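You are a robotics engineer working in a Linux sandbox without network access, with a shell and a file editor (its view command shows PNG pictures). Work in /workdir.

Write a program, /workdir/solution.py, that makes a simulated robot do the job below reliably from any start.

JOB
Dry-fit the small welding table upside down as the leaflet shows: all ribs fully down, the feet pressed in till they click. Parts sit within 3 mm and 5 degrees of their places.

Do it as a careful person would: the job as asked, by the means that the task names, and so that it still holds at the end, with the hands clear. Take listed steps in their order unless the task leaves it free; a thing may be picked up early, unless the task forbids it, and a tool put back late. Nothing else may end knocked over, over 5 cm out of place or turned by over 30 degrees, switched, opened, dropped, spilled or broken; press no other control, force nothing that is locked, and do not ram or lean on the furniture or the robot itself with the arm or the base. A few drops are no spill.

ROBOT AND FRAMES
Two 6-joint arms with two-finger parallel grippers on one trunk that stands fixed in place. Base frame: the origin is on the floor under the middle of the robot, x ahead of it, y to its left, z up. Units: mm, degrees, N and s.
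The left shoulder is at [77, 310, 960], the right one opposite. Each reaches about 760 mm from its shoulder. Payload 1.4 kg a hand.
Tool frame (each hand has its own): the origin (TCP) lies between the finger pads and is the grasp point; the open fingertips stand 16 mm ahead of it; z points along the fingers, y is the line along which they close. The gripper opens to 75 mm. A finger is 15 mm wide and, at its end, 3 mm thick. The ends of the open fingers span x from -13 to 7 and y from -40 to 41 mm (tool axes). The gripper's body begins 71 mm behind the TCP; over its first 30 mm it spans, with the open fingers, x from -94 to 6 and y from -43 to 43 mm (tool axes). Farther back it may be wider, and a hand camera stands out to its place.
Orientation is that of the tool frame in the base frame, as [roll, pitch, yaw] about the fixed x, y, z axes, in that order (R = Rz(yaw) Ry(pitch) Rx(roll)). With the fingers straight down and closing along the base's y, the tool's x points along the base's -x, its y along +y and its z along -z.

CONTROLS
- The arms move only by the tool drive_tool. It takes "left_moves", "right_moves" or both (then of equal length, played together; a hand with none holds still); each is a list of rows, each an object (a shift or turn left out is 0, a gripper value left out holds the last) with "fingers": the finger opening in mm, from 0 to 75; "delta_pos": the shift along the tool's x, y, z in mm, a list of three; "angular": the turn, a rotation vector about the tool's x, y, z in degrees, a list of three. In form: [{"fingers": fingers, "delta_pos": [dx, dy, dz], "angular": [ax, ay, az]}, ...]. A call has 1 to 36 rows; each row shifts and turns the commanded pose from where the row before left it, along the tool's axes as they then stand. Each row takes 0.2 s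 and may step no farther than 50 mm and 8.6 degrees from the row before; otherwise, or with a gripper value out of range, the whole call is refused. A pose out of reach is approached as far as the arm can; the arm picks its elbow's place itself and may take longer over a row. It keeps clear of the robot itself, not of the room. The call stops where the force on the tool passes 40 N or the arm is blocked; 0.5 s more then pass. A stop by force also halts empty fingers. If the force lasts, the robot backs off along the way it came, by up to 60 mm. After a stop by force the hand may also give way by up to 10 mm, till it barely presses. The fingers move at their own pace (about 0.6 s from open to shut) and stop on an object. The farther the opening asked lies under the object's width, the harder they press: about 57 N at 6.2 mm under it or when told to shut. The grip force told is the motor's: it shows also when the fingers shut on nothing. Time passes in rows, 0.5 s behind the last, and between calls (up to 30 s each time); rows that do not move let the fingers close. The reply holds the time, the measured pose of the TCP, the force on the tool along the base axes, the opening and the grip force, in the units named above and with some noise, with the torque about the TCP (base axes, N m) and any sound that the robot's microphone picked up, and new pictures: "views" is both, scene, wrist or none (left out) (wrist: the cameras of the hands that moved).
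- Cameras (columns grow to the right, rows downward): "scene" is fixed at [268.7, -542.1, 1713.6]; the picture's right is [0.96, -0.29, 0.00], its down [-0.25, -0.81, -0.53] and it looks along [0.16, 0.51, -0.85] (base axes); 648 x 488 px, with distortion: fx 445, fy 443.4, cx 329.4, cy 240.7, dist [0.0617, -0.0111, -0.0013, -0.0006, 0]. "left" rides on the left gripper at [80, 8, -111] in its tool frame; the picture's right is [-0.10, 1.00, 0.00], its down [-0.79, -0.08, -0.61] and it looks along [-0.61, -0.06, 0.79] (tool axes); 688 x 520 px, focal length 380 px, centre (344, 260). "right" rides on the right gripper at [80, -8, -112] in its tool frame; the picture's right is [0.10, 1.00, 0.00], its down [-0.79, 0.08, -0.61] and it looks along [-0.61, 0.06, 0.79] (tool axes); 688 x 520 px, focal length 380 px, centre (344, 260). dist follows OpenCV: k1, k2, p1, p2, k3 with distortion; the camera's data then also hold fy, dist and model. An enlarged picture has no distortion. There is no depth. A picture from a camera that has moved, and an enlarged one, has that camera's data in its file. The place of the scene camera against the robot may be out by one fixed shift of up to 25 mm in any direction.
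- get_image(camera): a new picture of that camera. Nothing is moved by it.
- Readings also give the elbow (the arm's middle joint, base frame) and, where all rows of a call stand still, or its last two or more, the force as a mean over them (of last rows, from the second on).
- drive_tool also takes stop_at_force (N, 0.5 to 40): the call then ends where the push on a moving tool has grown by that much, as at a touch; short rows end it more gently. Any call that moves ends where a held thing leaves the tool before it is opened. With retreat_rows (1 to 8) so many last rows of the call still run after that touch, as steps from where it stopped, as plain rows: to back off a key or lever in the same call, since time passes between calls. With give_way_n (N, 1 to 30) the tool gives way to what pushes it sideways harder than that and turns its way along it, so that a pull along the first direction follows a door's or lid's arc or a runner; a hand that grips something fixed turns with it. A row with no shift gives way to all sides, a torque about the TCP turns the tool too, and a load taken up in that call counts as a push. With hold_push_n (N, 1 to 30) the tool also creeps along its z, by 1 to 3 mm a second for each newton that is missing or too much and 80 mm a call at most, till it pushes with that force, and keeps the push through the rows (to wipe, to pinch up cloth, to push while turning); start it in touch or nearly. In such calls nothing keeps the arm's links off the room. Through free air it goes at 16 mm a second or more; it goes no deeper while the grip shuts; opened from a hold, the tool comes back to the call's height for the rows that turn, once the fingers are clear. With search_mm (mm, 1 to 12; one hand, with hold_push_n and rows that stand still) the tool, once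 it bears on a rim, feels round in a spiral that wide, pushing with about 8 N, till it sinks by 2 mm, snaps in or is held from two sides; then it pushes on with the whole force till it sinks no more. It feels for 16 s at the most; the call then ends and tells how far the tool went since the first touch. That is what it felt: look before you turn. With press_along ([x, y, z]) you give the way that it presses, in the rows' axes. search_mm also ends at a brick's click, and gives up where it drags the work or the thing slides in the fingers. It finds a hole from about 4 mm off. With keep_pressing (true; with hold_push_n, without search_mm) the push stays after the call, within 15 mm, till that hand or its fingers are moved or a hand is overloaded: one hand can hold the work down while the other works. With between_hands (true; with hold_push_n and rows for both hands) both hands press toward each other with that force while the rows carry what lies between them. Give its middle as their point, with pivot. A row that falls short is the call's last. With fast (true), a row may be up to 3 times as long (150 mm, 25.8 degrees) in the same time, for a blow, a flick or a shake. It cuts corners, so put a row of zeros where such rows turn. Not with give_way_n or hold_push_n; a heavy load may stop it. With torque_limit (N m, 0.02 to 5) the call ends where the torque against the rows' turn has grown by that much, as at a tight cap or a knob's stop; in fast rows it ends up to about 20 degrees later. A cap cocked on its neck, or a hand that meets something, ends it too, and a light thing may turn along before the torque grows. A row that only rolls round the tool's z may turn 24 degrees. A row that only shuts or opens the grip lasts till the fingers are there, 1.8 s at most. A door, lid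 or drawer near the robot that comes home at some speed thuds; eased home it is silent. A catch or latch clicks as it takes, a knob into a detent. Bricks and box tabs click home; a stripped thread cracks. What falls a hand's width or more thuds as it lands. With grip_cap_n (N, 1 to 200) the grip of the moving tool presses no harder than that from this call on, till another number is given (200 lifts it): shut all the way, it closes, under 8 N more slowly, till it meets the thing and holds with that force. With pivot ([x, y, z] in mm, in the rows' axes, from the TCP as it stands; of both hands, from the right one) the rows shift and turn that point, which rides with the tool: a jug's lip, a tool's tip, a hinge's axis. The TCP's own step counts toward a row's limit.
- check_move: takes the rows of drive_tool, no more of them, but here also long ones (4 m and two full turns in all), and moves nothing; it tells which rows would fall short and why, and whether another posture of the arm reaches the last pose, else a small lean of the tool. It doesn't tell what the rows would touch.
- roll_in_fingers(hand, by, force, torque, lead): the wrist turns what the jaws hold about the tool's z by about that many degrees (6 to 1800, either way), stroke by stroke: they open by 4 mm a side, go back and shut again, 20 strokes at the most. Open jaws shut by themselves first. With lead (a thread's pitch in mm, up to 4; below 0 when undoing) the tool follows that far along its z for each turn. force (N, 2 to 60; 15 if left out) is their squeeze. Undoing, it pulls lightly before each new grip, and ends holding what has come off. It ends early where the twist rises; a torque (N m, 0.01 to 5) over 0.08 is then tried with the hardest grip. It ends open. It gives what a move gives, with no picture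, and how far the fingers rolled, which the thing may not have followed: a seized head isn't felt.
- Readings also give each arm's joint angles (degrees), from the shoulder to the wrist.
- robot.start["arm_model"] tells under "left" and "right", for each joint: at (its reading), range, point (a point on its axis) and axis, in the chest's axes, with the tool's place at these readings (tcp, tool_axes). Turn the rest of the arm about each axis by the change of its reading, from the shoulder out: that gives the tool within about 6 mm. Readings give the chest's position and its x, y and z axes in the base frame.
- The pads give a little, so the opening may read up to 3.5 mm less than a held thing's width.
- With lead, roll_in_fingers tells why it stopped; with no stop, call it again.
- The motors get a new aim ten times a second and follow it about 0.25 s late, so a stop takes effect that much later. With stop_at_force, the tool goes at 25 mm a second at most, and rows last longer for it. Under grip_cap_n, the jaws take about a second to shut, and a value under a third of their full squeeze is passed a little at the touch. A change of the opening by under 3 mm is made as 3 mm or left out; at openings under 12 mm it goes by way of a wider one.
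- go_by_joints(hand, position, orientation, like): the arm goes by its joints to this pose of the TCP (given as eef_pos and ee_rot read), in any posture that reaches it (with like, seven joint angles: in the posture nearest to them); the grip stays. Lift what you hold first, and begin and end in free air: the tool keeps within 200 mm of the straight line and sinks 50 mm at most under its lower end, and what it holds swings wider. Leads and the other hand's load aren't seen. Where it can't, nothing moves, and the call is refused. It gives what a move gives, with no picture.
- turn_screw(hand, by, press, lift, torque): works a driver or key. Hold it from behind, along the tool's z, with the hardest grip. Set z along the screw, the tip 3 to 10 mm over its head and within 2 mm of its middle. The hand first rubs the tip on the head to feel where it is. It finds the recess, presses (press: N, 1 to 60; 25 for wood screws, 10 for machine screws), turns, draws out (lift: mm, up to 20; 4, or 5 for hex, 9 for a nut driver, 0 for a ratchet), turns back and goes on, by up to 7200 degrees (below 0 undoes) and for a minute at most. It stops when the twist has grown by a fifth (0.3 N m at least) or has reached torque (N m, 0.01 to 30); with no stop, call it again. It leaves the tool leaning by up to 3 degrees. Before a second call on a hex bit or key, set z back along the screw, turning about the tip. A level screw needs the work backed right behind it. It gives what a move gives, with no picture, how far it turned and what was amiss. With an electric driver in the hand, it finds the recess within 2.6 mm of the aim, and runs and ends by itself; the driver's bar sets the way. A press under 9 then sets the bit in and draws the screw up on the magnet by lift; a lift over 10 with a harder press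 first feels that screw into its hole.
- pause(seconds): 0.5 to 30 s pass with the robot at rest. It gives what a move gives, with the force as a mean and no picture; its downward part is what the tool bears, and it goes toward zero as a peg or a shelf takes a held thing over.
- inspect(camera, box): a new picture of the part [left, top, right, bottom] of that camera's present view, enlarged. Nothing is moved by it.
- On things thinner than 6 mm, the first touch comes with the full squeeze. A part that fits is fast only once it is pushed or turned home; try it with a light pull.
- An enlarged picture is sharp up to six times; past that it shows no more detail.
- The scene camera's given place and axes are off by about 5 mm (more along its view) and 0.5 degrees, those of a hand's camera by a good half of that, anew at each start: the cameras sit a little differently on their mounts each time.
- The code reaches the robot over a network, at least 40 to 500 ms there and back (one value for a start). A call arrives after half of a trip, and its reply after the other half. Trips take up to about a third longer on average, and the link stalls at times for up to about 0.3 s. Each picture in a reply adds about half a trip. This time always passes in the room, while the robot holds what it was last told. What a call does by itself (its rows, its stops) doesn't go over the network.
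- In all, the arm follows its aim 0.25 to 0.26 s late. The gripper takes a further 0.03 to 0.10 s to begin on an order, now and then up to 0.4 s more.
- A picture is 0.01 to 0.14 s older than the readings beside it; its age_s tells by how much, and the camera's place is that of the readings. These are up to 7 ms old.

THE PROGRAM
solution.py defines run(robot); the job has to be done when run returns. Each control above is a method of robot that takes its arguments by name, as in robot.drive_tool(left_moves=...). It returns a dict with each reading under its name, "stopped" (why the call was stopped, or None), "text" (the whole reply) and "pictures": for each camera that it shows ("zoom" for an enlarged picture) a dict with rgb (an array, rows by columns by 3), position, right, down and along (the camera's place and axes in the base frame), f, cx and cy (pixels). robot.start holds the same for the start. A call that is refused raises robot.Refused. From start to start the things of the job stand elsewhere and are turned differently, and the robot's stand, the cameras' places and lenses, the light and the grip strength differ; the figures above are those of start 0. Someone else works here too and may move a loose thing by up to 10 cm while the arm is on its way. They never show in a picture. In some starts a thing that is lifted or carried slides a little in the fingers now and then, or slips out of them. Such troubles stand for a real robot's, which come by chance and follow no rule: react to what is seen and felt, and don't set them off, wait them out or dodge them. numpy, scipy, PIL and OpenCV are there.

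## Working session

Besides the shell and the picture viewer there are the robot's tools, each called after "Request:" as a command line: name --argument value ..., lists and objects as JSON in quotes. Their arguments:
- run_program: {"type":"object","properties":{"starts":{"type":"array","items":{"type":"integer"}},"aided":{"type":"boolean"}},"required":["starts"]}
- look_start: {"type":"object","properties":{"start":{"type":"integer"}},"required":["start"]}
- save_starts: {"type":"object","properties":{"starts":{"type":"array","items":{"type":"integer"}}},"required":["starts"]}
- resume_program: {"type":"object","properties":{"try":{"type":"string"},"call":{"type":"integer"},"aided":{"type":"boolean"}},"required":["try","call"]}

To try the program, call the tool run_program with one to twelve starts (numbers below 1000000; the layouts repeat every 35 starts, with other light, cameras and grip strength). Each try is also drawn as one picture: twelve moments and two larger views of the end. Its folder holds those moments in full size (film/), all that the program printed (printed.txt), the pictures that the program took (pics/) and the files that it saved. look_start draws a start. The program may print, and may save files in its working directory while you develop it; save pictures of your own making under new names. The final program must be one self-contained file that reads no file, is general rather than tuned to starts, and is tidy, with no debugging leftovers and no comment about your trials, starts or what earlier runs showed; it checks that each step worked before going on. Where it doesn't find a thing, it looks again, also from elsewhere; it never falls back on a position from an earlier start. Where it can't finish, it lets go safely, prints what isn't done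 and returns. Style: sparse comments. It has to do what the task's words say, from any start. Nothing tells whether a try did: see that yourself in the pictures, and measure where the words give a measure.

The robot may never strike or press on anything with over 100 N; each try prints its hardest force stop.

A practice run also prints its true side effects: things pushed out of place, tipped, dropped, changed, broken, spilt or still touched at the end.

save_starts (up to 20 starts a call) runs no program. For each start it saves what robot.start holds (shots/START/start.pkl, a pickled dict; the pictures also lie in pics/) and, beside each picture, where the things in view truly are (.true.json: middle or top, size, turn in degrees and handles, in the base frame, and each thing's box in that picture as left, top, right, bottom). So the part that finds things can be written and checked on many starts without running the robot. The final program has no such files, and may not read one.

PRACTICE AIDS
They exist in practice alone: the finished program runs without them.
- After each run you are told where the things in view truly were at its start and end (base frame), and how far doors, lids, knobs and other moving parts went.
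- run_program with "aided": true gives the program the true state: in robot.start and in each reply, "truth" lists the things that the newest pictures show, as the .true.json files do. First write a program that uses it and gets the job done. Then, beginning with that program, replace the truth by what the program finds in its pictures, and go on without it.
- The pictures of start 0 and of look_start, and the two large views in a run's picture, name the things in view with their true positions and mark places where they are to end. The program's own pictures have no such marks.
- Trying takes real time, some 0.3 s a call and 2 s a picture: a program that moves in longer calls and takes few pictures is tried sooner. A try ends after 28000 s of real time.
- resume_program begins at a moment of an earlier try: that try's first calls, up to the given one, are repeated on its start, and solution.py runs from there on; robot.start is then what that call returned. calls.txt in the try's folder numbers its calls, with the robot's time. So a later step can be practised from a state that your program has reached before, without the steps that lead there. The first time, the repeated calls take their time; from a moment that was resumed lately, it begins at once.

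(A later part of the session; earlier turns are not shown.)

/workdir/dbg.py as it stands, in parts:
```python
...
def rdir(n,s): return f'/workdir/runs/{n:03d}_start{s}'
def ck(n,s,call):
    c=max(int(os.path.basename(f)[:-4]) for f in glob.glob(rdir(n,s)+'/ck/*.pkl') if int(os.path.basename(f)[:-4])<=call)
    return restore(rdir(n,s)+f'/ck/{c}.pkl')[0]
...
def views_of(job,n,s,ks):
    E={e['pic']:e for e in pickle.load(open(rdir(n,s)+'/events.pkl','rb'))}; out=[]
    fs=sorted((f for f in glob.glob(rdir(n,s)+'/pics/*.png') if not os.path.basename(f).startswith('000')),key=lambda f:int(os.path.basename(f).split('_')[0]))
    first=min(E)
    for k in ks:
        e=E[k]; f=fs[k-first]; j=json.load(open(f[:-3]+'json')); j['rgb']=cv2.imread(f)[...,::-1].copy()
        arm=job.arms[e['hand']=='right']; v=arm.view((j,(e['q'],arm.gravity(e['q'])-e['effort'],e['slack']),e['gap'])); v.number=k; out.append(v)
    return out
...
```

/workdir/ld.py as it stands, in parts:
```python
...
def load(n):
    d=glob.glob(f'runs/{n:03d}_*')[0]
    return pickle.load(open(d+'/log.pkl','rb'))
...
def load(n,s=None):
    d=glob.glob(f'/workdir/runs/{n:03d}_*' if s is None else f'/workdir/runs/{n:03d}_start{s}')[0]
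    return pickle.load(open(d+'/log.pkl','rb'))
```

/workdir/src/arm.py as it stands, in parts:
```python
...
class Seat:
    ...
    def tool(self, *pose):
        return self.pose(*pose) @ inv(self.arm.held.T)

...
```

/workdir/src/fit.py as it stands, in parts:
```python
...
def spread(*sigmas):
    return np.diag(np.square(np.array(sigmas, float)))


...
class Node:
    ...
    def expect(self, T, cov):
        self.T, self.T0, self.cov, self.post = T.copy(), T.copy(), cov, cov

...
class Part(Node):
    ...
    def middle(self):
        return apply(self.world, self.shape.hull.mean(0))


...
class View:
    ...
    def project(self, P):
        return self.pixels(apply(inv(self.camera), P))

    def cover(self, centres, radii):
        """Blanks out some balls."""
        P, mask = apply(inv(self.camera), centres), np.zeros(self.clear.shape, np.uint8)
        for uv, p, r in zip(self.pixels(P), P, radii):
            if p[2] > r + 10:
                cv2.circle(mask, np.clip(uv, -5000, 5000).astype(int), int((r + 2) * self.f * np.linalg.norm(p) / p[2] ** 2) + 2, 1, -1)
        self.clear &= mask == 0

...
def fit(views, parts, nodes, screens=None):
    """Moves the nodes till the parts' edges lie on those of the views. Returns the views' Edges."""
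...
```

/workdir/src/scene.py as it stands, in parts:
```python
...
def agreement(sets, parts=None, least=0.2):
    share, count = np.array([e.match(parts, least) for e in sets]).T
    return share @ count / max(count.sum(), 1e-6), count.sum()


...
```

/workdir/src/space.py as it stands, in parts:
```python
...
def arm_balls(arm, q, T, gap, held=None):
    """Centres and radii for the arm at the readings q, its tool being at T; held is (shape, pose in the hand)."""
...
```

```bash
cd /workdir && awk '$1>=790 && $1<=930' runs/038_start46/log.txt | grep -v "still\| go \| plate \|watch\|review\|poised" | cut -c1-130 | tail -75
```

```text
827 2198 held foot 0.80 41.10 [-0.2 -0.0 0.2 -0.1 0.1 0.0] [0.3 0.2 0.3 0.6 0.6 0.5] #221 #222
829 2205 landed [6.3 1.5 12.7 3.4 -4.2 -0.2]
830 2209 pushed [-8.0 -6.6 12.6 3.8 -3.6 -0.3]
831 2212 upright [-1.5 -1.6 2.7 -0.6 1.4 -0.5]
831 2212 TRIAL foot 4 2.71 [-1.3 1.1 0.0] 12.93
834 2220 landed [4.7 1.5 12.9 2.6 -2.9 -0.2]
835 2224 pushed [-1.6 -3.9 13.9 2.9 -2.8 -0.3]
836 2227 upright [4.4 2.4 12.4 0.3 -0.4 -0.3]
836 2227 TRIAL foot 0 12.43 [-1.9 -0.2 0.3] 12.93
840 2233 held foot 0.81 40.52 [-0.3 -0.1 0.4 -0.1 -0.2 -0.1] [0.2 0.1 0.3 0.5 0.4 0.4] #223 #224
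840 2233 held foot 0.79 41.23 [-0.3 -0.1 0.5 -0.1 -0.3 -0.2] [0.3 0.2 0.3 0.6 0.5 0.5] #223 #224
842 2240 landed [5.2 3.2 12.9 6.6 -6.7 -0.3]
843 2244 pushed [-5.2 -6.3 10.2 5.9 -6.1 0.1]
844 2247 upright [-0.2 -0.8 3.0 -0.8 1.1 -0.0]
844 2247 TRIAL foot 2 3.04 [0.7 -0.6 -1.2] 12.72
848 2260 landed [6.4 2.6 13.3 6.4 -7.2 -0.1]
849 2264 pushed [-7.8 -7.3 9.7 6.4 -5.6 -0.2]
850 2267 upright [-1.6 -0.6 2.7 -0.8 1.5 -0.2]
850 2267 TRIAL foot 3 2.68 [-1.8 -0.9 -0.2] 12.72
854 2273 held foot 0.87 40.19 [0.1 0.1 -0.2 0.0 -0.2 0.1] [0.2 0.1 0.3 0.5 0.4 0.4] #225 #226
854 2273 held foot 0.87 39.72 [0.1 0.1 -0.3 0.1 -0.3 0.1] [0.3 0.2 0.3 0.6 0.5 0.5] #225 #226
856 2273  sits leg 0.80 65.44
859 2279 held foot 0.77 39.77 [-0.1 -0.0 0.2 0.2 0.1 -0.0] [0.2 0.2 0.3 0.5 0.4 0.4] #229 #230
859 2279 held foot 0.78 41.06 [-0.1 -0.1 0.2 0.1 0.1 -0.1] [0.3 0.2 0.3 0.6 0.5 0.5] #229 #230
863 2294 landed [6.5 2.4 13.4 6.1 -6.6 -0.3]
864 2298 pushed [-1.3 -7.2 13.6 5.8 -6.6 -0.1]
865 2301 upright [8.0 1.2 12.5 -0.4 -0.7 -0.4]
867 2301 pressed 0.89 810.98 [0.1 -0.6 -0.0 -0.0 -0.2 0.1] #231
867 2301 held foot 0.84 39.01 [-0.0 0.0 -0.0 0.1 0.1 0.1] [0.2 0.1 0.3 0.5 0.4 0.4] #231 #232
867 2301 held foot 0.90 30.57 [0.8 -0.0 -1.6 0.3 3.5 0.1] [0.3 0.2 0.3 0.6 0.6 0.6] #231 #232
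867 2301 seen [7.2 0.8 10.9 -0.1 2.6 -0.4]
872 2312 held foot 0.69 41.39 [0.3 -0.1 -0.3 0.0 -0.4 0.1] [0.2 0.2 0.3 0.6 0.4 0.5] #233 #234
872 2312 held foot 0.76 37.90 [0.2 -0.5 -2.8 -0.7 2.3 0.1] [0.3 0.2 0.3 0.6 0.6 0.6] #233 #234
876 2327 landed [-0.3 0.1 6.2 5.7 -5.1 -0.4]
877 2329 REPLY drive_tool None right hand out of reach, approached as far as the arm can: row 8 (row 8: the arm would meet the rob
878 2330 pushed [-4.7 -5.0 5.3 5.1 -4.6 -0.5]
879 2331 REPLY drive_tool None right hand out of reach, approached as far as the arm can: row 1 (row 1: the arm would meet the rob
880 2332 upright [-5.0 -5.1 5.5 5.3 -5.3 -0.3]
882 2332 pressed 0.87 801.83 [0.0 1.0 0.1 -0.2 0.1 -0.2] #235
882 2332 held foot 0.55 40.71 [-0.2 0.3 0.2 0.3 0.1 -0.1] [0.3 0.2 0.3 0.6 0.5 0.6] #235 #236
882 2332 held foot 0.82 24.64 [7.1 0.0 -4.4 -0.0 -9.6 0.0] [0.3 0.2 0.4 0.7 0.7 0.7] #235 #236
882 2332 seen [6.7 -3.7 2.5 5.4 -14.8 -0.6]
886 2342 held foot 0.76 42.85 [0.6 0.1 -1.1 -0.3 -0.4 -0.2] [0.2 0.2 0.3 0.6 0.5 0.6] #237 #238
886 2342 held foot 0.79 37.63 [-3.7 0.4 5.2 0.3 5.0 0.1] [0.3 0.2 0.3 0.7 0.5 0.7] #237 #238
888 2342  sits leg 0.78 42.92
892 2352 held foot 0.81 38.68 [-0.1 0.1 0.2 -0.1 -0.2 -0.1] [0.2 0.2 0.3 0.6 0.4 0.5] #241 #242
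892 2352 held foot 0.90 38.23 [-1.6 0.1 2.2 0.1 0.6 -0.1] [0.3 0.2 0.4 0.7 0.5 0.6] #241 #242
895 2363 landed [1.1 2.0 10.0 6.9 -6.6 0.0]
896 2367 pushed [-39.0 -24.5 0.2 2.6 -0.3 -0.2]
897 2370 upright [-16.4 -7.9 -6.6 -1.5 3.3 0.1]
899 2370 pressed 0.80 792.77 [1.5 -1.2 0.3 0.1 -0.0 0.1] #243
899 2370 held foot 0.88 31.95 [0.1 -0.1 -0.3 -0.2 -0.2 0.0] [0.3 0.2 0.4 0.6 0.4 0.6] #243 #244
899 2370 held foot 0.86 32.89 [1.0 -0.1 -1.4 -0.2 -0.6 0.2] [0.3 0.2 0.4 0.7 0.5 0.6] #243 #244
899 2370 seen [-17.7 -9.0 -7.3 -1.8 3.0 -0.1]
903 2378 held foot 0.82 37.68 [0.2 0.1 -0.1 0.1 0.0 -0.1] [0.3 0.2 0.3 0.6 0.4 0.5] #245 #246
903 2378 held foot 0.75 37.68 [0.5 0.1 -0.5 0.2 -0.0 -0.1] [0.3 0.2 0.4 0.7 0.5 0.6] #245 #246
905 2385 landed [0.9 1.5 10.3 6.9 -6.8 -0.1]
906 2388 pushed [-38.5 -25.4 0.7 2.4 -0.2 -0.1]
907 2391 upright [-14.2 -7.3 -4.9 -1.5 3.1 0.1]
909 2391 pressed 0.83 797.59 [1.1 -1.2 0.3 0.1 -0.1 0.0] #247
909 2391 held foot 0.77 31.96 [-0.1 0.0 0.1 -0.1 -0.3 -0.1] [0.3 0.2 0.4 0.6 0.4 0.5] #247 #248
909 2391 held foot 0.86 32.98 [-1.9 0.1 3.1 -0.1 4.8 -0.1] [0.3 0.2 0.4 0.7 0.5 0.6] #247 #248
909 2391 seen [-18.8 -8.1 -1.9 -1.7 7.9 -0.2]
910 2394 False
911 2394 held foot 0.92 25.00 [-0.2 -0.1 0.3 -0.0 0.1 -0.0] [0.4 0.2 0.4 0.6 0.4 0.6] #249
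911 2394 held foot 0.92 25.00 [-0.5 -0.1 0.6 -0.0 0.1 -0.0] [0.6 0.2 0.6 0.7 0.5 0.7] #249
914 2405 held foot 0.84 25.00 [-0.2 0.1 0.2 0.1 0.1 -0.0] [0.4 0.2 0.5 0.6 0.4 0.6] #250
914 2405 held foot 0.84 25.00 [-1.8 0.3 0.9 0.3 -3.3 -0.1] [0.5 0.2 0.6 0.7 0.5 0.7] #250
916 2412 set down [-1.2 1.3 -2.7 0.1 0.3 0.2]
919 2422 HOP foot right True 4.38 [368.9 -386.8 761.3] [275.5 -203.7 878.0] [-4.0 -24.0] 29.60 [0.0 0.0 0.0]
921 2427 spot foot 0.98 41.65 0.93 [-1.3 1.5 -2.0 0.1 0.6 1.1] #251
923 2437 at grasp [0.3 0.4 0.5 0.1 0.0 0.0]
924 2438 gripped 28.70 [0.4 0.1 0.5 0.2 0.0 0.1]
926 2445 REPLY drive_tool stopped in row 22 (right hand): the held thing left the tool; the commanded pose is now the measured one
928 2447 TROUBLE Lost foot trials
```

```bash
cd /workdir && cat > t61.py <<'E'
# dataset of held-foot sightings (cropped), with tool poses fitted to the plate
from dbg import *
import sys,re
out=[]
n=int(sys.argv[1])
for s in eval(sys.argv[2]):
    E={e['pic']:e for e in pickle.load(open(rdir(n,s)+'/events.pkl','rb'))}
    seen=set(); hop=None; L=[l.split() for l in open(rdir(n,s)+'/log.txt')]
    for i,w in enumerate(L):
        if w[2:3]==['HOP']: hop=int(w[0]); job=None
        if w[2:4]==['held','foot'] and w[-2].startswith('#') and w[-2] not in seen:
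            seen.add(w[-2]); ks=[int(x[1:]) for x in w[-2:]]
            if any(x[2]=='pressed' and x[0]==w[0] for x in L[max(i-3,0):i]): continue
            job=job or ck(n,s,hop)
            for k in ks:
                a=job.arms[E[k]['hand']=='right']; a.theta=E[k]['theta']; a.q=E[k]['q']
            vs=views_of(job,n,s,ks); arm=vs[0].arm; sc=job.scene
            part=Part('foot',E[ks[0]]['held'][1],None,vs[0].tool)
            vs[1].cover(*arm_balls(arm,arm.q,vs[0].tool.T,E[ks[0]]['gap']))
            scr=[sc.plate]+sc.fitted; ok=[]
            for v in vs:
                v.tool.expect(v.tool.T,v.tool.cov+spread(1,1,1,.2,.2,.2))
                ok.append(agreement(fit([v],scr,[v.tool],scr+[part])))
            rec=dict(run=n,s=s,hop=hop,call=int(w[0]),ks=ks,T=part.T,ok=ok,gap=E[ks[0]]['gap'],legs=[p.world for p in sc.fitted if p.kind=='leg'],views=[])
            for v,k in zip(vs,ks):
                c=v.project(part.middle[None])[0]; h=130 if v is vs[0] else 80
                x0,y0=(int(np.clip(c[j]-h,0,v.size[j]-2*h)) for j in (0,1))
                rec['views'].append(dict(rgb=v.rgb[y0:y0+2*h,x0:x0+2*h].copy(),f=v.f,cx=v.centre[0]+.5-x0,cy=v.centre[1]+.5-y0,tool=v.tool.T,mount=v.mount,gap=E[k]['gap']))
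            out.append(rec)
    print(s,len(out),flush=True)
pickle.dump(out,open(sys.argv[3],'wb'))
E
(timeout 560 python t61.py 38 "[46,64,65,67,68,69]" /workdir/feetA.pkl > /tmp/a.txt 2>&1 &  timeout 560 python t61.py 38 "[70,71,73,74,75]" /workdir/feetB.pkl > /tmp/b.txt 2>&1; wait); tail -3 /tmp/a.txt /tmp/b.txt
```

```text
tail: option used in invalid context -- 3
```

```bash
cd /workdir && cat conf.json && wc -l src/*.py && cat /tmp/a.txt /tmp/b.txt | tail -20; ls -la *.pkl 2>/dev/null; ps aux | grep python | head
```

```text
{"most":5,"exp":"/workdir/src/exp_enter.py","rounds":2,"use":{"foot":2},"skip":[2],
"sets":{"foot":[[3,1.3,5,2.6,2.5],[5,2,5,2.6,2.5],[7,2.5,5,3,1.5],[7,2.5,8,3,2],[4,1.5,8,3.5,2],[7,2.5,5,2,0.8]]}}
   277 src/arm.py
    34 src/exp.py
    34 src/exp_drop.py
    43 src/exp_enter.py
    11 src/exp_old.py
    29 src/exp_slip.py
   206 src/find.py
   262 src/fit.py
   606 src/job.py
   132 src/kin.py
    87 src/model.py
   322 src/plan.py
   201 src/scene.py
    83 src/shapes.py
   133 src/space.py
   112 src/tail.py
  2572 total
    from ld import *
  File "/workdir/ld.py", line 3, in <module>
    from mont import mont
  File "/workdir/mont.py", line 2, in <module>
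    d=sys.argv[1]; ims=[cv2.imread('runs/%s/ov/%03d.jpg'%(d,int(n))) for n in sys.argv[2:]]
                                                            ~~~^^^
ValueError: invalid literal for int() with base 10: '[46,64,65,67,68,69]'
Traceback (most recent call last):
  File "/workdir/t61.py", line 2, in <module>
    from dbg import *
  File "/workdir/dbg.py", line 1, in <module>
    from dev import *
  File "/workdir/dev.py", line 3, in <module>
    from ld import *
  File "/workdir/ld.py", line 3, in <module>
    from mont import mont
  File "/workdir/mont.py", line 2, in <module>
    d=sys.argv[1]; ims=[cv2.imread('runs/%s/ov/%03d.jpg'%(d,int(n))) for n in sys.argv[2:]]
                                                            ~~~^^^
ValueError: invalid literal for int() with base 10: '[70,71,73,74,75]'
-rw-r--r-- 1 agent agent    222829 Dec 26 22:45 cal.pkl
-rw-r--r-- 1 agent agent 145990315 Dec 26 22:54 fing.pkl
-rw-r--r-- 1 agent agent    393488 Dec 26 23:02 lag.pkl
-rw-r--r-- 1 agent agent    470486 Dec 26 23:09 meas.pkl
-rw-r--r-- 1 agent agent    145556 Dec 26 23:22 o1.pkl
-rw-r--r-- 1 agent agent    150719 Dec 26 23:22 o2.pkl
-rw-r--r-- 1 agent agent     63008 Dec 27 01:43 seekA.pkl
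-rw-r--r-- 1 agent agent    103764 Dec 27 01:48 seekB.pkl
agent    11620  0.0  0.0   4320  2700 ?        S    08:30   0:00 grep python
```

```bash
cd /workdir && cat src/job.py
```

```text
NAMES = {'long': 'long rib', 'cross': 'cross rib', 'leg': 'leg', 'foot': 'foot'}
SURVEY = [(330, 130, -35, 12), (400, 200, -100, 10), (190, 60, -10, 0), (300, -20, 35, 12), (430, 250, 0, 28),
          (450, 480, -60, 15), (320, 330, 0, 15), (300, 300, 75, 5), (200, 520, -10, 10), (150, 330, 0, 0)]


def level(T):
    return frame(T[:3, 3], (0, 0, yaw_of(T)))


class Job:
    def __init__(self, robot):
        self.robot, self.scene = robot, Scene()
        self.arms = [Arm(robot, hand) for hand in ('left', 'right')]
        self.arms[0].partner, self.arms[1].partner = self.arms[::-1]
        self.busy, self.placed_at, self.setbacks, self.hitch = None, np.eye(4), 0, 'parts were lost'

    # Moving about

    @staticmethod
    def parking(arm):
        return down((360, arm.side * 390, 1000) if arm.held else (270, arm.side * 430, 1005), 0, 10)

    def reach(self, arm, T, fingers=None, settle=False):
        """Takes the tool to a pose if there is a free way."""
        held = arm.held and (arm.held.shape, arm.held.T)
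        space = Space(self.scene.parts(), arm.partner.balls())
        height = 55 if held and arm.held.kind == 'foot' else 135
        for _ in range(2):
            way = route(arm, space, arm.joints_for(T), max(arm.gap, fingers or 0), held, self.scene.inland, height)
            note('go', arm.hand, way and len(way[0]), way and way[1].min())
            if not way or arm.travel(*way, fingers, settle):
                return bool(way)
            if arm.bumped:
                break
        raise Trouble('the arm was stopped on its way')

    def park(self, arm):
        """The other arm may have to go first."""
        for each in (arm, arm.partner, arm):
            if self.reach(each, self.parking(each), None if each.held else 0) and each is arm:
                return
        arm.line(arm.tool.T @ BACK if not arm.held else shifted(arm.tool.T, APPROACH * UP))
        raise Trouble('no free way')

    def go(self, arm, T, fingers=None, settle=False):
        if not self.reach(arm, T, fingers, settle):
            self.park(arm.partner)
            if not self.reach(arm, T, fingers, settle):
                raise Trouble('no free way')

    def make_room(self, arm, poses):
        """Parks the other arm if it is at work, or near any of these tool poses."""
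        other, poses = arm.partner, np.array(poses)
        balls = arm_balls(arm, arm.aim(poses), poses, 50, arm.held and (arm.held.shape, arm.held.T))
        if other is self.busy or Space([], other.balls()).clearance(*balls, 0).min() < 25:
            self.park(other)
        self.busy = arm

    def watch(self, holder, pose, elsewhere=False):
        """Has the other arm look from the side at the place that a held part is going to."""
        arm = holder.partner
        centre, view = self.scene.plate.T[:3, 3], arm.sample
        poses = np.array([down(centre + rotm((0, 0, arm.side * bearing)) @ (away, 0, up), arm.side * bearing + 180 + aside, lean)
                          for bearing in range(70, 151, 16) for away in (260, 310) for up in (190, 240)
                          for aside in (-30, 0, 30) for lean in (0, 15, 30)])
        poses = np.vstack([poses[arm.room(arm.aim(poses)) > 8], arm.tool.T[None]])
        free = np.ones(len(poses), bool)
        for T in (holder.tool.T, pose @ inv(holder.held.T)):
            space = Space(self.scene.parts(), arm_balls(holder, holder.aim(T), T, 50, (holder.held.shape, holder.held.T)))
            free &= space.around(arm, arm.aim(poses), poses, 0) > 30
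        cameras = poses @ arm.mount
        points = [apply(pose, hull_balls(holder.held.shape)[::4, :3]) + z * UP for z in (0, 70)]
        points = np.vstack(points + [apply(self.scene.plate.T, SHAPES['plate'].pieces[::8, :3])])
        seen = view.shows(view.pixels(apply(np.linalg.inv(cameras), points)), 12).mean(1)
        ray = pose[:3, 3] - cameras[:, :3, 3]
        side_on = np.abs(ray @ holder.tool.T[:3, 1]) / np.linalg.norm(ray, axis=1) * (holder.held.kind != 'foot')
        score = np.where(free, 3 * seen + side_on - np.linalg.norm(ray, axis=1) / 600, -9)
        score[-1] += 0.25
        score -= elsewhere * (np.linalg.norm(ray - ray[-1], axis=1) < 110)
        for i in np.argsort(-score)[:4]:
            note('watch', score[i], seen[i], side_on[i], poses[i, :3, 3])
            if i == len(poses) - 1 or free[i] and self.reach(arm, poses[i], 0, settle=True):
                break

    # Seeing

    @staticmethod
    def outlook(arm, x, y, yaw, lean):
        """A tool pose high over the bench that has the camera as near above a place as the arm can bring it."""
        T = down((0, 0, 980), yaw, lean)
        T[:2, 3] = (x, y) - apply(T, arm.mount[:3, 3])[:2]
        while arm.room(arm.aim(T)) < 4:
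            T[:2, 3] += 0.02 * (arm.base[:2] + (200, 0) - T[:2, 3])
        return T

    def tour(self, arm, shift=0):
        """Pictures of one arm's side of the bench, the first of them with open fingers."""
        arm.grip(75)
        shots = [(arm.picture(), arm.tool.reading, arm.gap)]
        for x, y, yaw, lean in SURVEY:
            arm.swing(self.outlook(arm, x + shift, arm.side * (y + shift), arm.side * (yaw - shift / 2), lean), 0)
            shots.append((arm.picture(), arm.tool.reading, arm.gap))
        arm.swing(self.parking(arm))
        return shots

    def circle(self, centre):
        """Pictures of one spot from several sides, taken by the nearer arm."""
        arm, views = self.arms[int(centre[1] < 0)], []
        poses = np.array([down((0, 0, 0), yaw, lean) for yaw in range(-150, 151, 15) for lean in (-10, 0, 10, 20, 30)])
        rays = (poses @ arm.mount)[:, :3, :3] @ (0, -0.28, 0.96)
        poses = shifted(poses, centre - 290 * rays - (poses @ arm.mount)[:, :3, 3])
        self.park(arm.partner)
        q = arm.aim(poses)
        apart = np.where((arm.room(q) > 5) & (Space(self.scene.parts()).around(arm, q, poses, 0) > 25), 2 - rays[:, 2], 0)
        chosen = []
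        while len(chosen) < 6 and apart.max() > 0.08:
            chosen.append(apart.argmax())
            apart = np.minimum(apart, np.linalg.norm(rays - rays[chosen[-1]], axis=1))
        for i in sorted(chosen):
            if self.reach(arm, poses[i], 0, settle=True):
                views.append(arm.view((arm.picture(), arm.tool.reading, arm.gap)))
        self.busy = arm
        return views

    def survey(self, shift):
        views = []
        for arm in self.arms:
            arm.swing(self.parking(arm))
        for arm in self.arms:
            shots = self.tour(arm, shift)
            shut = {**shots[1][0], 'rgb': np.median([s[0]['rgb'] for s in shots[1:6]], 0).astype(np.uint8)}
            arm.mount = true_mount(arm.mount, [(shut, 0), (shots[0][0], 75)])
            views += [arm.view(shot) for shot in shots]
            arm.sample = views[-1]
        if not self.scene.calibrate(views):
            raise Trouble('the plate was not found')
        self.scene.furnish(views)
        for kind in KINDS:
            self.scene.gather(views, kind)
        self.scene.add_racks()
        for arm in self.arms:
            arm.expect(arm.tool, *arm.tool.reading)

    def look_again(self, shift):
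        """Finds the plate anew and, with both hands free, the loose parts too."""
        scene, free = self.scene, [arm for arm in self.arms if not arm.held]
        for arm in self.arms:
            self.park(arm)
        views = [arm.view(shot) for arm in free for shot in self.tour(arm, shift)]
        if not scene.find_plate(views):
            raise Trouble('the plate was not found')
        for arm in free:
            arm.expect(arm.tool, *arm.tool.reading)
        if len(free) == 2:
            scene.review(views)
            for part in list(scene.lost):
                scene.seek(views, part, part.T)
            for kind in KINDS:
                scene.gather(views, kind)
            scene.add_racks()

    def search(self, part):
        """Looks for a lost part from close by: where it last was, and on later searches round that place."""
        scene, n = self.scene, part.searches
        near = shifted(part.T, rotm((0, 0, 137 * n)) @ (-100 * (n > 0), 0, 0))
        part.searches += 1
        xy = apply(near, part.shape.hull.mean(0))[:2]
        below = [p.world[2, 3] for p in scene.fitted if p.kind == 'leg' and np.linalg.norm(p.middle[:2] - xy) < 25]
        views = self.circle(np.r_[xy, max(below, default=BENCH + 20)])
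        if not views:
            raise Trouble('a part was not found')
        scene.learn_from(views, scene.plate)
        scene.review(views)
        if scene.seek(views, part, near):
            scene.review(views)
        elif n % 3 == 1:
            raise Trouble('a part was not found')

    def spot(self, arm, part):
        """Finds a loose part anew from close by."""
        T = part.T
        for rest, _ in KINDS[part.kind].rests:
            if abs(rest[2, 3] - T[2, 3]) < 3.5 and rest[2, :3] @ T[2, :3] > 0.995:
                T = shifted(T, (rest[2, 3] - T[2, 3]) * UP)
        part.expect(T, KINDS[part.kind].doubt(T, 2))
        sets = fit([arm.view()], [part], [part], self.scene.parts())
        share, count = agreement(sets)
        note('spot', part.kind, share, count, agreement(sets, least=0.65)[0], twist(inv(T) @ part.T), sets)
        if share < 0.6 or count < 8 or agreement(sets, least=0.65)[0] < 0.2:
            part.T = T
            raise Lost(part)

    def sight_plate(self, arm, view, doubt=0.5):
        """Fits the hand and the plate, with all that is on it, to each other."""
        scene, plate = self.scene, self.scene.plate
        before, reading = plate.T, arm.tool.reading
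        for shift in (doubt, 4 * doubt + 2):
            plate.expect(before, spread(shift, shift, 0.01, 0.002, 0.002, shift / 3))
            arm.expect(arm.tool, *reading)
            sets = fit([view], [plate] + scene.fitted, [arm.tool, plate], self.screens())
            share, count = agreement(sets)
            note('plate', share, count, surprise(arm.tool), twist(inv(arm.tool.T0) @ arm.tool.T), twist(inv(before) @ plate.T)[[0, 1, 5]], sets)
            if share > 0.62 and count > 20 and surprise(arm.tool) < 60:
                arm.learn(arm.tool)
                return True
        plate.T = before
        arm.expect(arm.tool, *reading)
        return False

    def screens(self):
        return self.scene.parts() + [a.held for a in self.arms if a.held]

    def sight_held(self, arm, views):
        """Finds how the held part lies in the fingers; it may have slid."""
        part = arm.held
        T, cov = part.T, part.post + pivoting(inv(part.T), spread(0.6, 0.2, 0.6, 0.3, 0.6, 0.2))
        tries = []
        for slid in (0, 1):
            part.expect(T, cov + slid * pivoting(inv(T), spread(6, 0.3, 6, 0.5, 7, 0.5)))
            sets = fit(views, [part], [part], self.screens())
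            share, count = agreement(sets)
            note('held', part.kind, share, count, twist(inv(T) @ part.T), np.sqrt(np.diag(part.post)), sets)
            tries.append((share * (count > 4) - 0.05 * slid, part.T, part.post))
            if share > 0.93 and count > 4:
                break
        share, *found = max(tries, key=lambda t: t[0])
        part.expect(*(found if share > 0.6 else (T, cov)))
        return share > 0.6

    def sight(self, arm, pressed=False):
        """Finds the hand and what it holds against the plate, with the other hand's camera too."""
        scene, other = self.scene, arm.partner
        views = [arm.view(), other.view()]
        views[1].cover(*arm_balls(arm, arm.q, arm.tool.T, arm.gap))
        aside = self.sight_plate(other, views[1])
        if pressed:
            arm.tool.expect(arm.tool.T, arm.tool.cov + spread(2, 2, 2, 0.5, 0.5, 0.5))
            sets = fit(views[:1], [scene.plate] + scene.fitted, [arm.tool], self.screens())
            note('pressed', agreement(sets), twist(inv(arm.tool.T0) @ arm.tool.T), sets)
        elif not self.sight_plate(arm, views[0]) and not aside:
            return False
        return self.sight_held(arm, views[:1 + aside])

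    # Sliding the plate

    def grip_plate(self, arm, grasp, gap):
        """Sets the fingertips into two holes and pinches the web between them."""
        plate, tips = self.scene.plate, (1, 0, 13)
        for _ in range(4):
            arm.hold_still(shifted(plate.T @ grasp, 9 * UP), tips)
            self.sight_plate(arm, arm.view())
            T = plate.T @ grasp
            arm.hold_still(shifted(T, 7 * UP), tips, 0.6)
            arm.line(T, step=2, settle=True)
            note('in holes', twist(inv(plate.T) @ arm.tool.T @ inv(grasp)))
            if (apply(arm.tool.T, tips) - apply(T, tips))[2] > 1.3:
                arm.bear(np.array([T] * 17), tips, circling(17, 2) - 2 * UP, 0, 0.8)
                note('circled', twist(inv(plate.T) @ arm.tool.T @ inv(grasp)))
            arm.bear(np.array([T] * 3), tips, -2 * UP)
            arm.grip(20)
            note('web', arm.gap, twist(inv(plate.T) @ arm.tool.T @ inv(grasp)))
            if gap - 16 < arm.gap < gap - 2:
                return
            arm.grip(gap - 3)
            arm.line(shifted(T, 15 * UP), step=3)
            arm.grip(gap)
        arm.line(shifted(T, 40 * UP))
        raise Trouble('the fingers missed the holes')

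    def slide(self, arm, grasp, gap, target):
        plate = self.scene.plate
        self.make_room(arm, [plate.T @ grasp, target @ grasp])
        self.go(arm, shifted(plate.T @ grasp, 40 * UP), gap, settle=True)
        if not self.sight_plate(arm, arm.view()):
            raise Trouble('the plate is not where it was')
        self.grip_plate(arm, grasp, gap)
        force, torque, tips = np.array([0, 0, -2.0]), 0.0, (1, 0, 13)
        for _ in range(45):
            left = twist(inv(plate.T) @ target)
            size = max(np.linalg.norm(left[:2]), 3 * abs(left[5]))
            if size < 6:
                break
            poses = between(plate.T, target, np.linspace(0, min(12 / size, 1), 4)[1:]) @ grasp
            arm.bear(poses, tips, force, torque)
            now = level(arm.tool.T @ inv(grasp))
            plate.T = shifted(now, (plate.T[2, 3] - now[2, 3]) * UP)
            force[:2] += 0.12 * (apply(poses[-1], tips) - apply(arm.tool.T, tips))[:2]
            force[:2] *= min(1, 22 / np.linalg.norm(force[:2]))
            torque = np.clip(torque + 0.08 * yaw_of(poses[-1] @ inv(arm.tool.T)), -2, 2)
            note('drag', twist(inv(plate.T) @ target)[[0, 1, 5]], force, torque, twist(inv(plate.T) @ arm.tool.T @ inv(grasp))[2:5], arm.gap)
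        arm.bear(np.array([plate.T @ grasp] * 4), tips, force * np.linspace(1, 0, 4)[:, None], 0, 1)
        arm.grip(gap)
        arm.line(shifted(plate.T @ grasp, 40 * UP), step=4, settle=True)
        if not self.sight_plate(arm, arm.view(), 3):
            raise Trouble('the plate is not where it was')

    # Picking and placing

    def take(self, hop):
        """From a pose short of the grasp, closes the fingers on a part."""
        arm, part, way = hop.arm, hop.part, KINDS[hop.part.kind]
        T, tips, askew = hop.tool, (1, 0, 16), hop.skew * (0, 0, 0, 1, 1, 1) / 2
        arm.hold_still(T @ BACK, within=2)
        arm.line(T, step=5, settle=True)
        if apply(T, tips)[2] < BENCH + 4 + 6 * self.scene.on_plate(part):
            arm.bear(np.array([T] * 5), tips, -1.5 * UP, 0, 0.5)
        note('at grasp', twist(inv(T) @ arm.tool.T))
        arm.grip(0)
        note('gripped', arm.gap, twist(inv(T) @ arm.tool.T))
        if not max(0.85 * hop.width - 5, 1) < arm.gap < hop.width + 3.5 + np.linalg.norm(askew):
            arm.grip(hop.opening)
            arm.line(T @ BACK)
            raise Lost(part)
        off = twist(inv(arm.tool.T) @ T)
        play = spread(1.2, 0.6, 1.1, 0.7, 1.2, 0.6 if way.rib else 2) + np.outer(askew, askew) + spread(1, 0, 1, 1, 1, 1) * hop.skew.any() * 5
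        part.parent, arm.held, arm.load = arm.tool, part, way.weight
        part.expect(frame(off[:3] * (1, 0, 1), off[3:] * (0, 1, 0) - askew[3:]) @ inv(hop.grasp), pivoting(hop.grasp, play))

    def pick(self, hop):
        arm, part, way = hop.arm, hop.part, KINDS[hop.part.kind]
        part.T = hop.source
        self.make_room(arm, [hop.tool] + ([] if hop.final or hop.target is None else [hop.target @ hop.grasp]))
        self.go(arm, hop.tool @ BACK, hop.opening, settle=True)
        self.spot(arm, part)
        hop.source = level(part.T) if way.rib and part.T[2, 2] > 0.975 and abs(part.T[2, 0]) < 0.05 else part.T
        lift = max(way.lift, way.hover * self.scene.on_plate(part))
        self.take(hop)
        self.scene.loose.remove(part)
        arm.line(shifted(hop.tool, lift * UP), step=5)

    def stand_up(self, arm):
        """Sets the held part down upright, if need be by way of the other hand."""
        part, way = arm.held, KINDS[arm.held.kind]
        self.sight_held(arm, [arm.view()])
        station = station_for(self.scene, arm, way, inv(part.T))
        if station is None and self.hand_over(arm):
            arm = arm.partner
            station = station_for(self.scene, arm, way, inv(part.T))
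        if station is None:
            self.lay_down(arm)
        else:
            self.set_down(arm, station)

    def hand_over(self, giver):
        """Passes a part to the other hand, which takes it by its top."""
        taker, part, way = giver.partner, giver.held, KINDS[giver.held.kind]
        self.park(taker)
        pose, grasp = meeting(self.scene, giver, way, inv(part.T), giver.gap + 1) or (None, None)
        if pose is None or not self.reach(giver, pose @ inv(part.T), settle=True):
            return False
        self.sight_held(giver, [giver.view()])
        if not self.reach(taker, part.world @ grasp @ BACK, way.opening, settle=True):
            return False
        offered = Part(part.kind, part.world, pivoting(frame(part.shape.hull.mean(0)), spread(3, 3, 3, 1, 1, 1)))
        sets = fit([taker.view()], [offered], [offered])
        note('offered', agreement(sets), twist(inv(part.world) @ offered.T), sets)
        try:
            self.take(Hop(0, taker, part, offered.T if agreement(sets)[0] > 0.55 else part.world, grasp))
        except Lost:
            if giver.held:
                return False
            raise
        giver.held, giver.load = None, 0.0
        giver.grip(opening_for(giver.gap))
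        giver.line(giver.tool.T @ BACK)
        self.park(giver)
        self.sight_held(taker, [taker.view()])
        return True

    def lay_down(self, arm):
        """Puts the held part on the bare bench, any way up."""
        for T in lay_bys(self.scene, arm):
            if self.reach(arm, shifted(T, 30 * UP)):
                arm.line(T, step=4, settle=True)
                self.scene.lose(arm.let_go())
                arm.grip(min(round(arm.gap) + 20, 75))
                arm.line(shifted(T, 50 * UP))
                return
        raise Trouble('there is no room to set a part down')

    def release(self, arm, pose):
        T, part = pose @ inv(arm.held.T), arm.let_go()
        part.T = pose
        arm.line(T, settle=True)
        note('letting go', twist(inv(T) @ arm.tool.T))
        arm.grip(KINDS[part.kind].opening)
        arm.line(T @ BACK, step=6, settle=True)
        return part

    def set_down(self, arm, pose):
        seat = Seat(arm, Node(np.eye(4)), pose)
        self.go(arm, seat.tool(25), settle=True)
        self.sight_held(arm, [arm.view()])
        seat.land()
        self.scene.loose.append(self.release(arm, level(arm.held.world)))

    def insert(self, arm, place):
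        part, scene, way = arm.held, self.scene, KINDS[arm.held.kind]
        seat, arm.clicked = Seat(arm, scene.plate, place), False
        under = [p for p in scene.fitted if np.linalg.norm(p.T[:2, 3] - place[:2, 3]) < 5]
        self.make_room(arm, [seat.tool(0), seat.tool(way.hover + 20)])
        above = seat.tool(way.hover + 20)
        self.go(arm, above if arm.room(arm.joints_for(above)) > 6 else seat.tool(way.hover - 2), settle=True)
        for attempt in range(4):
            if attempt % 2 == 0:
                self.watch(arm, seat.pose(0), attempt > 0)
                part.post = part.post + spread(1, 0, 1, 0, 0.5, 0) * attempt
                if not self.sight(arm):
                    raise Trouble('the part or the plate is out of sight')
                if under:
                    self.check(arm, under)
            seat.poise(1.5)
            self.sight(arm)
            seat.poise(0.8)
            seat.enter()
            seat.lower(5 if part.kind == 'foot' else 2.5)
            self.sight(arm, pressed=True)
            note('seen', seat.offset())
            if seat.offset()[2] < way.home and not seat.astray():
                break
            seat.back_out()
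        else:
            raise Jammed('a part does not go in')
        part.latched = part.kind == 'foot' and arm.press(seat.tool(0), seat.tip)
        self.release(arm, seat.pose(0))
        part.T, part.parent = place, scene.plate
        scene.fitted.append(part)
        self.check(arm, [p for p in scene.fitted if p.kind == part.kind and not p.latched], part)

    def press_home(self, foot):
        """Presses on a foot with shut fingers."""
        foot.presses += 1
        leans, tips = np.array([0, 12, 24, 36, 48]), (1, 0, 16)
        touches = spin(2, np.arange(0, 360, 15))[:, None] @ np.array([tips_down(lean, 0) for lean in leans])
        poses, space = stages(foot.world @ touches, 30), Space(self.scene.parts([foot]))
        cost = np.array([grasp_cost(arm, poses, space, 0) + (leans / 25) ** 2 for arm in self.arms])
        a, *best = np.unravel_index(cost.argmin(), cost.shape)
        arm, touch = self.arms[a], touches[tuple(best)]
        self.make_room(arm, [foot.world @ touch])
        self.go(arm, shifted(foot.world @ touch, 30 * UP), 0, settle=True)
        if not self.sight_plate(arm, arm.view()):
            raise Trouble('the plate is out of sight')
        T, arm.clicked = foot.world @ touch, False
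        arm.hold_still(shifted(T, 8 * UP), tips)
        arm.line(T, step=2)
        foot.latched = arm.press(T, tips)
        arm.line(shifted(T, 30 * UP), step=4)

    def check(self, arm, parts, newest=None):
        """Looks whether these parts sit in their places on the plate."""
        views = [arm.view(), arm.partner.view()]
        views[1].cover(*arm.balls())
        views = [view for view in views if self.sight_plate(view.arm, view)]
        if not views:
            raise Trouble('the plate is out of sight')
        sets = [Edges(view, self.scene.fitted, self.screens()) for view in views]
        for edges in sets:
            edges.search(6, 4)
        for part in parts:
            share, count = agreement(sets, [part])
            note(' sits', part.kind, share, count) if newest is None else 0
            if part is newest or share < 0.65 and count > 15:
                self.check_seat(part, views)

    def check_seat(self, part, views):
        """A part that is not in its place counts as loose again."""
        scene, place, shares = self.scene, part.T, []
        for rise, tilt, lean in ((0.3, 0.2, 0.5), (2, 0.6, 5)):
            part.expect(place, spread(0.4, 0.4, rise, tilt, tilt, 0.4) + leaning(lean) * (part.kind == 'long'))
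            seen = fit(views, [part], [part], self.screens())
            off, (share, count) = twist(inv(place) @ part.T), agreement(seen)
            note('check', part.kind, rise == 2, share, count, off, seen)
            shares.append(share)
        near = np.abs(off[:3]).max() < 2.4 and np.abs(off[3:]).max() < 3.5
        if count < 8 or max(shares) > 0.6 and (near or shares[0] > shares[1] - 0.08):
            part.T = place
            return
        scene.fitted.remove(part)
        part.T, part.parent = part.world, None
        scene.loose.append(part)
        raise Jammed('a part is not fully down') if share > 0.6 else Trouble('a part has left its place')

    # The job

    def open_places(self):
        """The places that are still empty, in the leaflet's order and within each step from far to near."""
        plate = self.scene.plate
        return [(kind, place) for kind, slots in STEPS
                for place in sorted((KINDS[kind].places[i] for i in slots), key=lambda T: -(plate.T @ T)[0, 3] if plate else 0)
                if self.scene.empty(place)]

    def unlatched(self, most=np.inf):
        """The feet that sit in their legs but have not clicked, after fewer presses than that."""
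        return [p for p in self.scene.fitted if p.kind == 'foot' and not p.latched and p.presses < most]

    def bring_plate(self):
        """Slides the plate to where all its places are in reach, with any leg or foot in its way set aside first."""
        scene = self.scene
        plan = plan_slide(scene, self.arms)
        for part in in_the_way(scene, plan[-1]) if plan else ():
            swept = [Part('plate', T) for T in between(scene.plate.T, plan[-1], (0.5, 1))]
            scene.fixed += swept
            hop = hop_aside(scene, self.arms, part)
            del scene.fixed[-2:]
            if hop is None:
                raise Trouble('a part is in the way')
            note('ASIDE', part.kind, hop.source[:3, 3], hop.target[:3, 3])
            self.pick(hop)
            self.set_down(hop.arm, hop.target)
        if plan:
            self.slide(*plan)
        self.placed_at = scene.plate.T

    def advance(self):
        scene = self.scene
        checkpoint(self)
        for arm in self.arms:
            if arm.held:
                return self.stand_up(arm)
        for foot in self.unlatched(3):
            return self.press_home(foot)
        for part in scene.lost:
            if not part.searches:
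                return self.search(part)
        if not scene.fitted and len(scene.loose + scene.lost) < 18 and self.setbacks < 2:
            raise Trouble('a part was not found')
        if not scene.fitted and np.linalg.norm(scene.plate.T - self.placed_at) > 8:
            return self.bring_plate()
        kind, place = self.open_places()[0]
        hop = self.choose(kind, scene.plate.T @ place)
        if hop is None:
            for part in scene.lost:
                if part.kind == kind and part.searches < 12:
                    return self.search(part)
            raise Trouble('a part or its place is out of reach')
        note('HOP', kind, hop.arm.hand, hop.final, hop.cost, hop.source[:3, 3], hop.target is not None and hop.target[:3, 3], twist(hop.grasp @ FLIP)[[0, 4]], hop.width, hop.skew[[1, 3, 5]])
        turned = inv(scene.plate.T) @ hop.target if hop.final else None
        hop.part.hops += 1
        try:
            self.pick(hop)
            if hop.final:
                self.insert(hop.arm, turned)
            elif hop.target is None:
                self.stand_up(hop.arm)
            else:
                self.set_down(hop.arm, hop.target)
        except Trouble as trouble:
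            if not isinstance(trouble, Lost):
                KINDS[kind].avoid(hop.grasp)
            raise

    def choose(self, kind, goal):
        """The next hop. Parts that have fallen over or lie on the plate go first, as they may be in the way."""
        scene, rng = self.scene, np.random.default_rng(self.setbacks)
        parts = [p for p in scene.loose if p.kind == kind and p.hops < 12]
        for group in [[p] for p in parts if scene.on_plate(p) or p.T[2, 2] < 0.95] + [parts] * bool(parts):
            hop = next_hop(scene, self.arms, group, goal)
            for part in group:
                hop = hop or rescue_hop(scene, self.arms, part, rng)
            if hop:
                return hop

    def assemble(self):
        doubtful = False
        while (self.open_places() or self.unlatched(3)) and self.setbacks < 20:
            try:
                shift = (0, -25, 25)[self.setbacks % 3]
                if self.scene.plate is None:
                    self.survey(shift)
                elif doubtful:
                    self.look_again(shift)
                doubtful = False
                self.advance()
            except Lost as lost:
                note('TROUBLE', 'Lost', lost.args[0].kind, traceback.extract_tb(lost.__traceback__)[2].name)
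                self.scene.lose(*lost.args)
                self.setbacks += 1
            except (Trouble, ValueError, IndexError) as trouble:
                note('TROUBLE', repr(trouble), traceback.extract_tb(trouble.__traceback__)[2:][:1], '' if isinstance(trouble, Trouble) else 'CRASH' + traceback.format_exc())
                note(self.setbacks > CONF.get('most', 6) and 1 / 0)
                self.setbacks, doubtful, self.hitch = self.setbacks + 1, not isinstance(trouble, Jammed), trouble

    def finish(self):
        """Empties the hands, takes them clear and tells what is not done."""
        for arm in self.arms * 2 if self.scene.plate else ():
            with suppress(Trouble):
                if arm.held:
                    self.stand_up(arm)
                self.park(arm)
        left = Counter(kind for kind, _ in self.open_places())
        if left:
            print('Not fitted:', ', '.join(f'{count} x {NAMES[kind]}' for kind, count in left.items()), f'({self.hitch})')
        if self.unlatched():
            print('Feet that have not clicked:', len(self.unlatched()))
        elif not left:
            print('The table is dry-fitted.')


def run(robot):
    job = Job(robot)
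    try:
        job.assemble()
    finally:
        job.finish()
```

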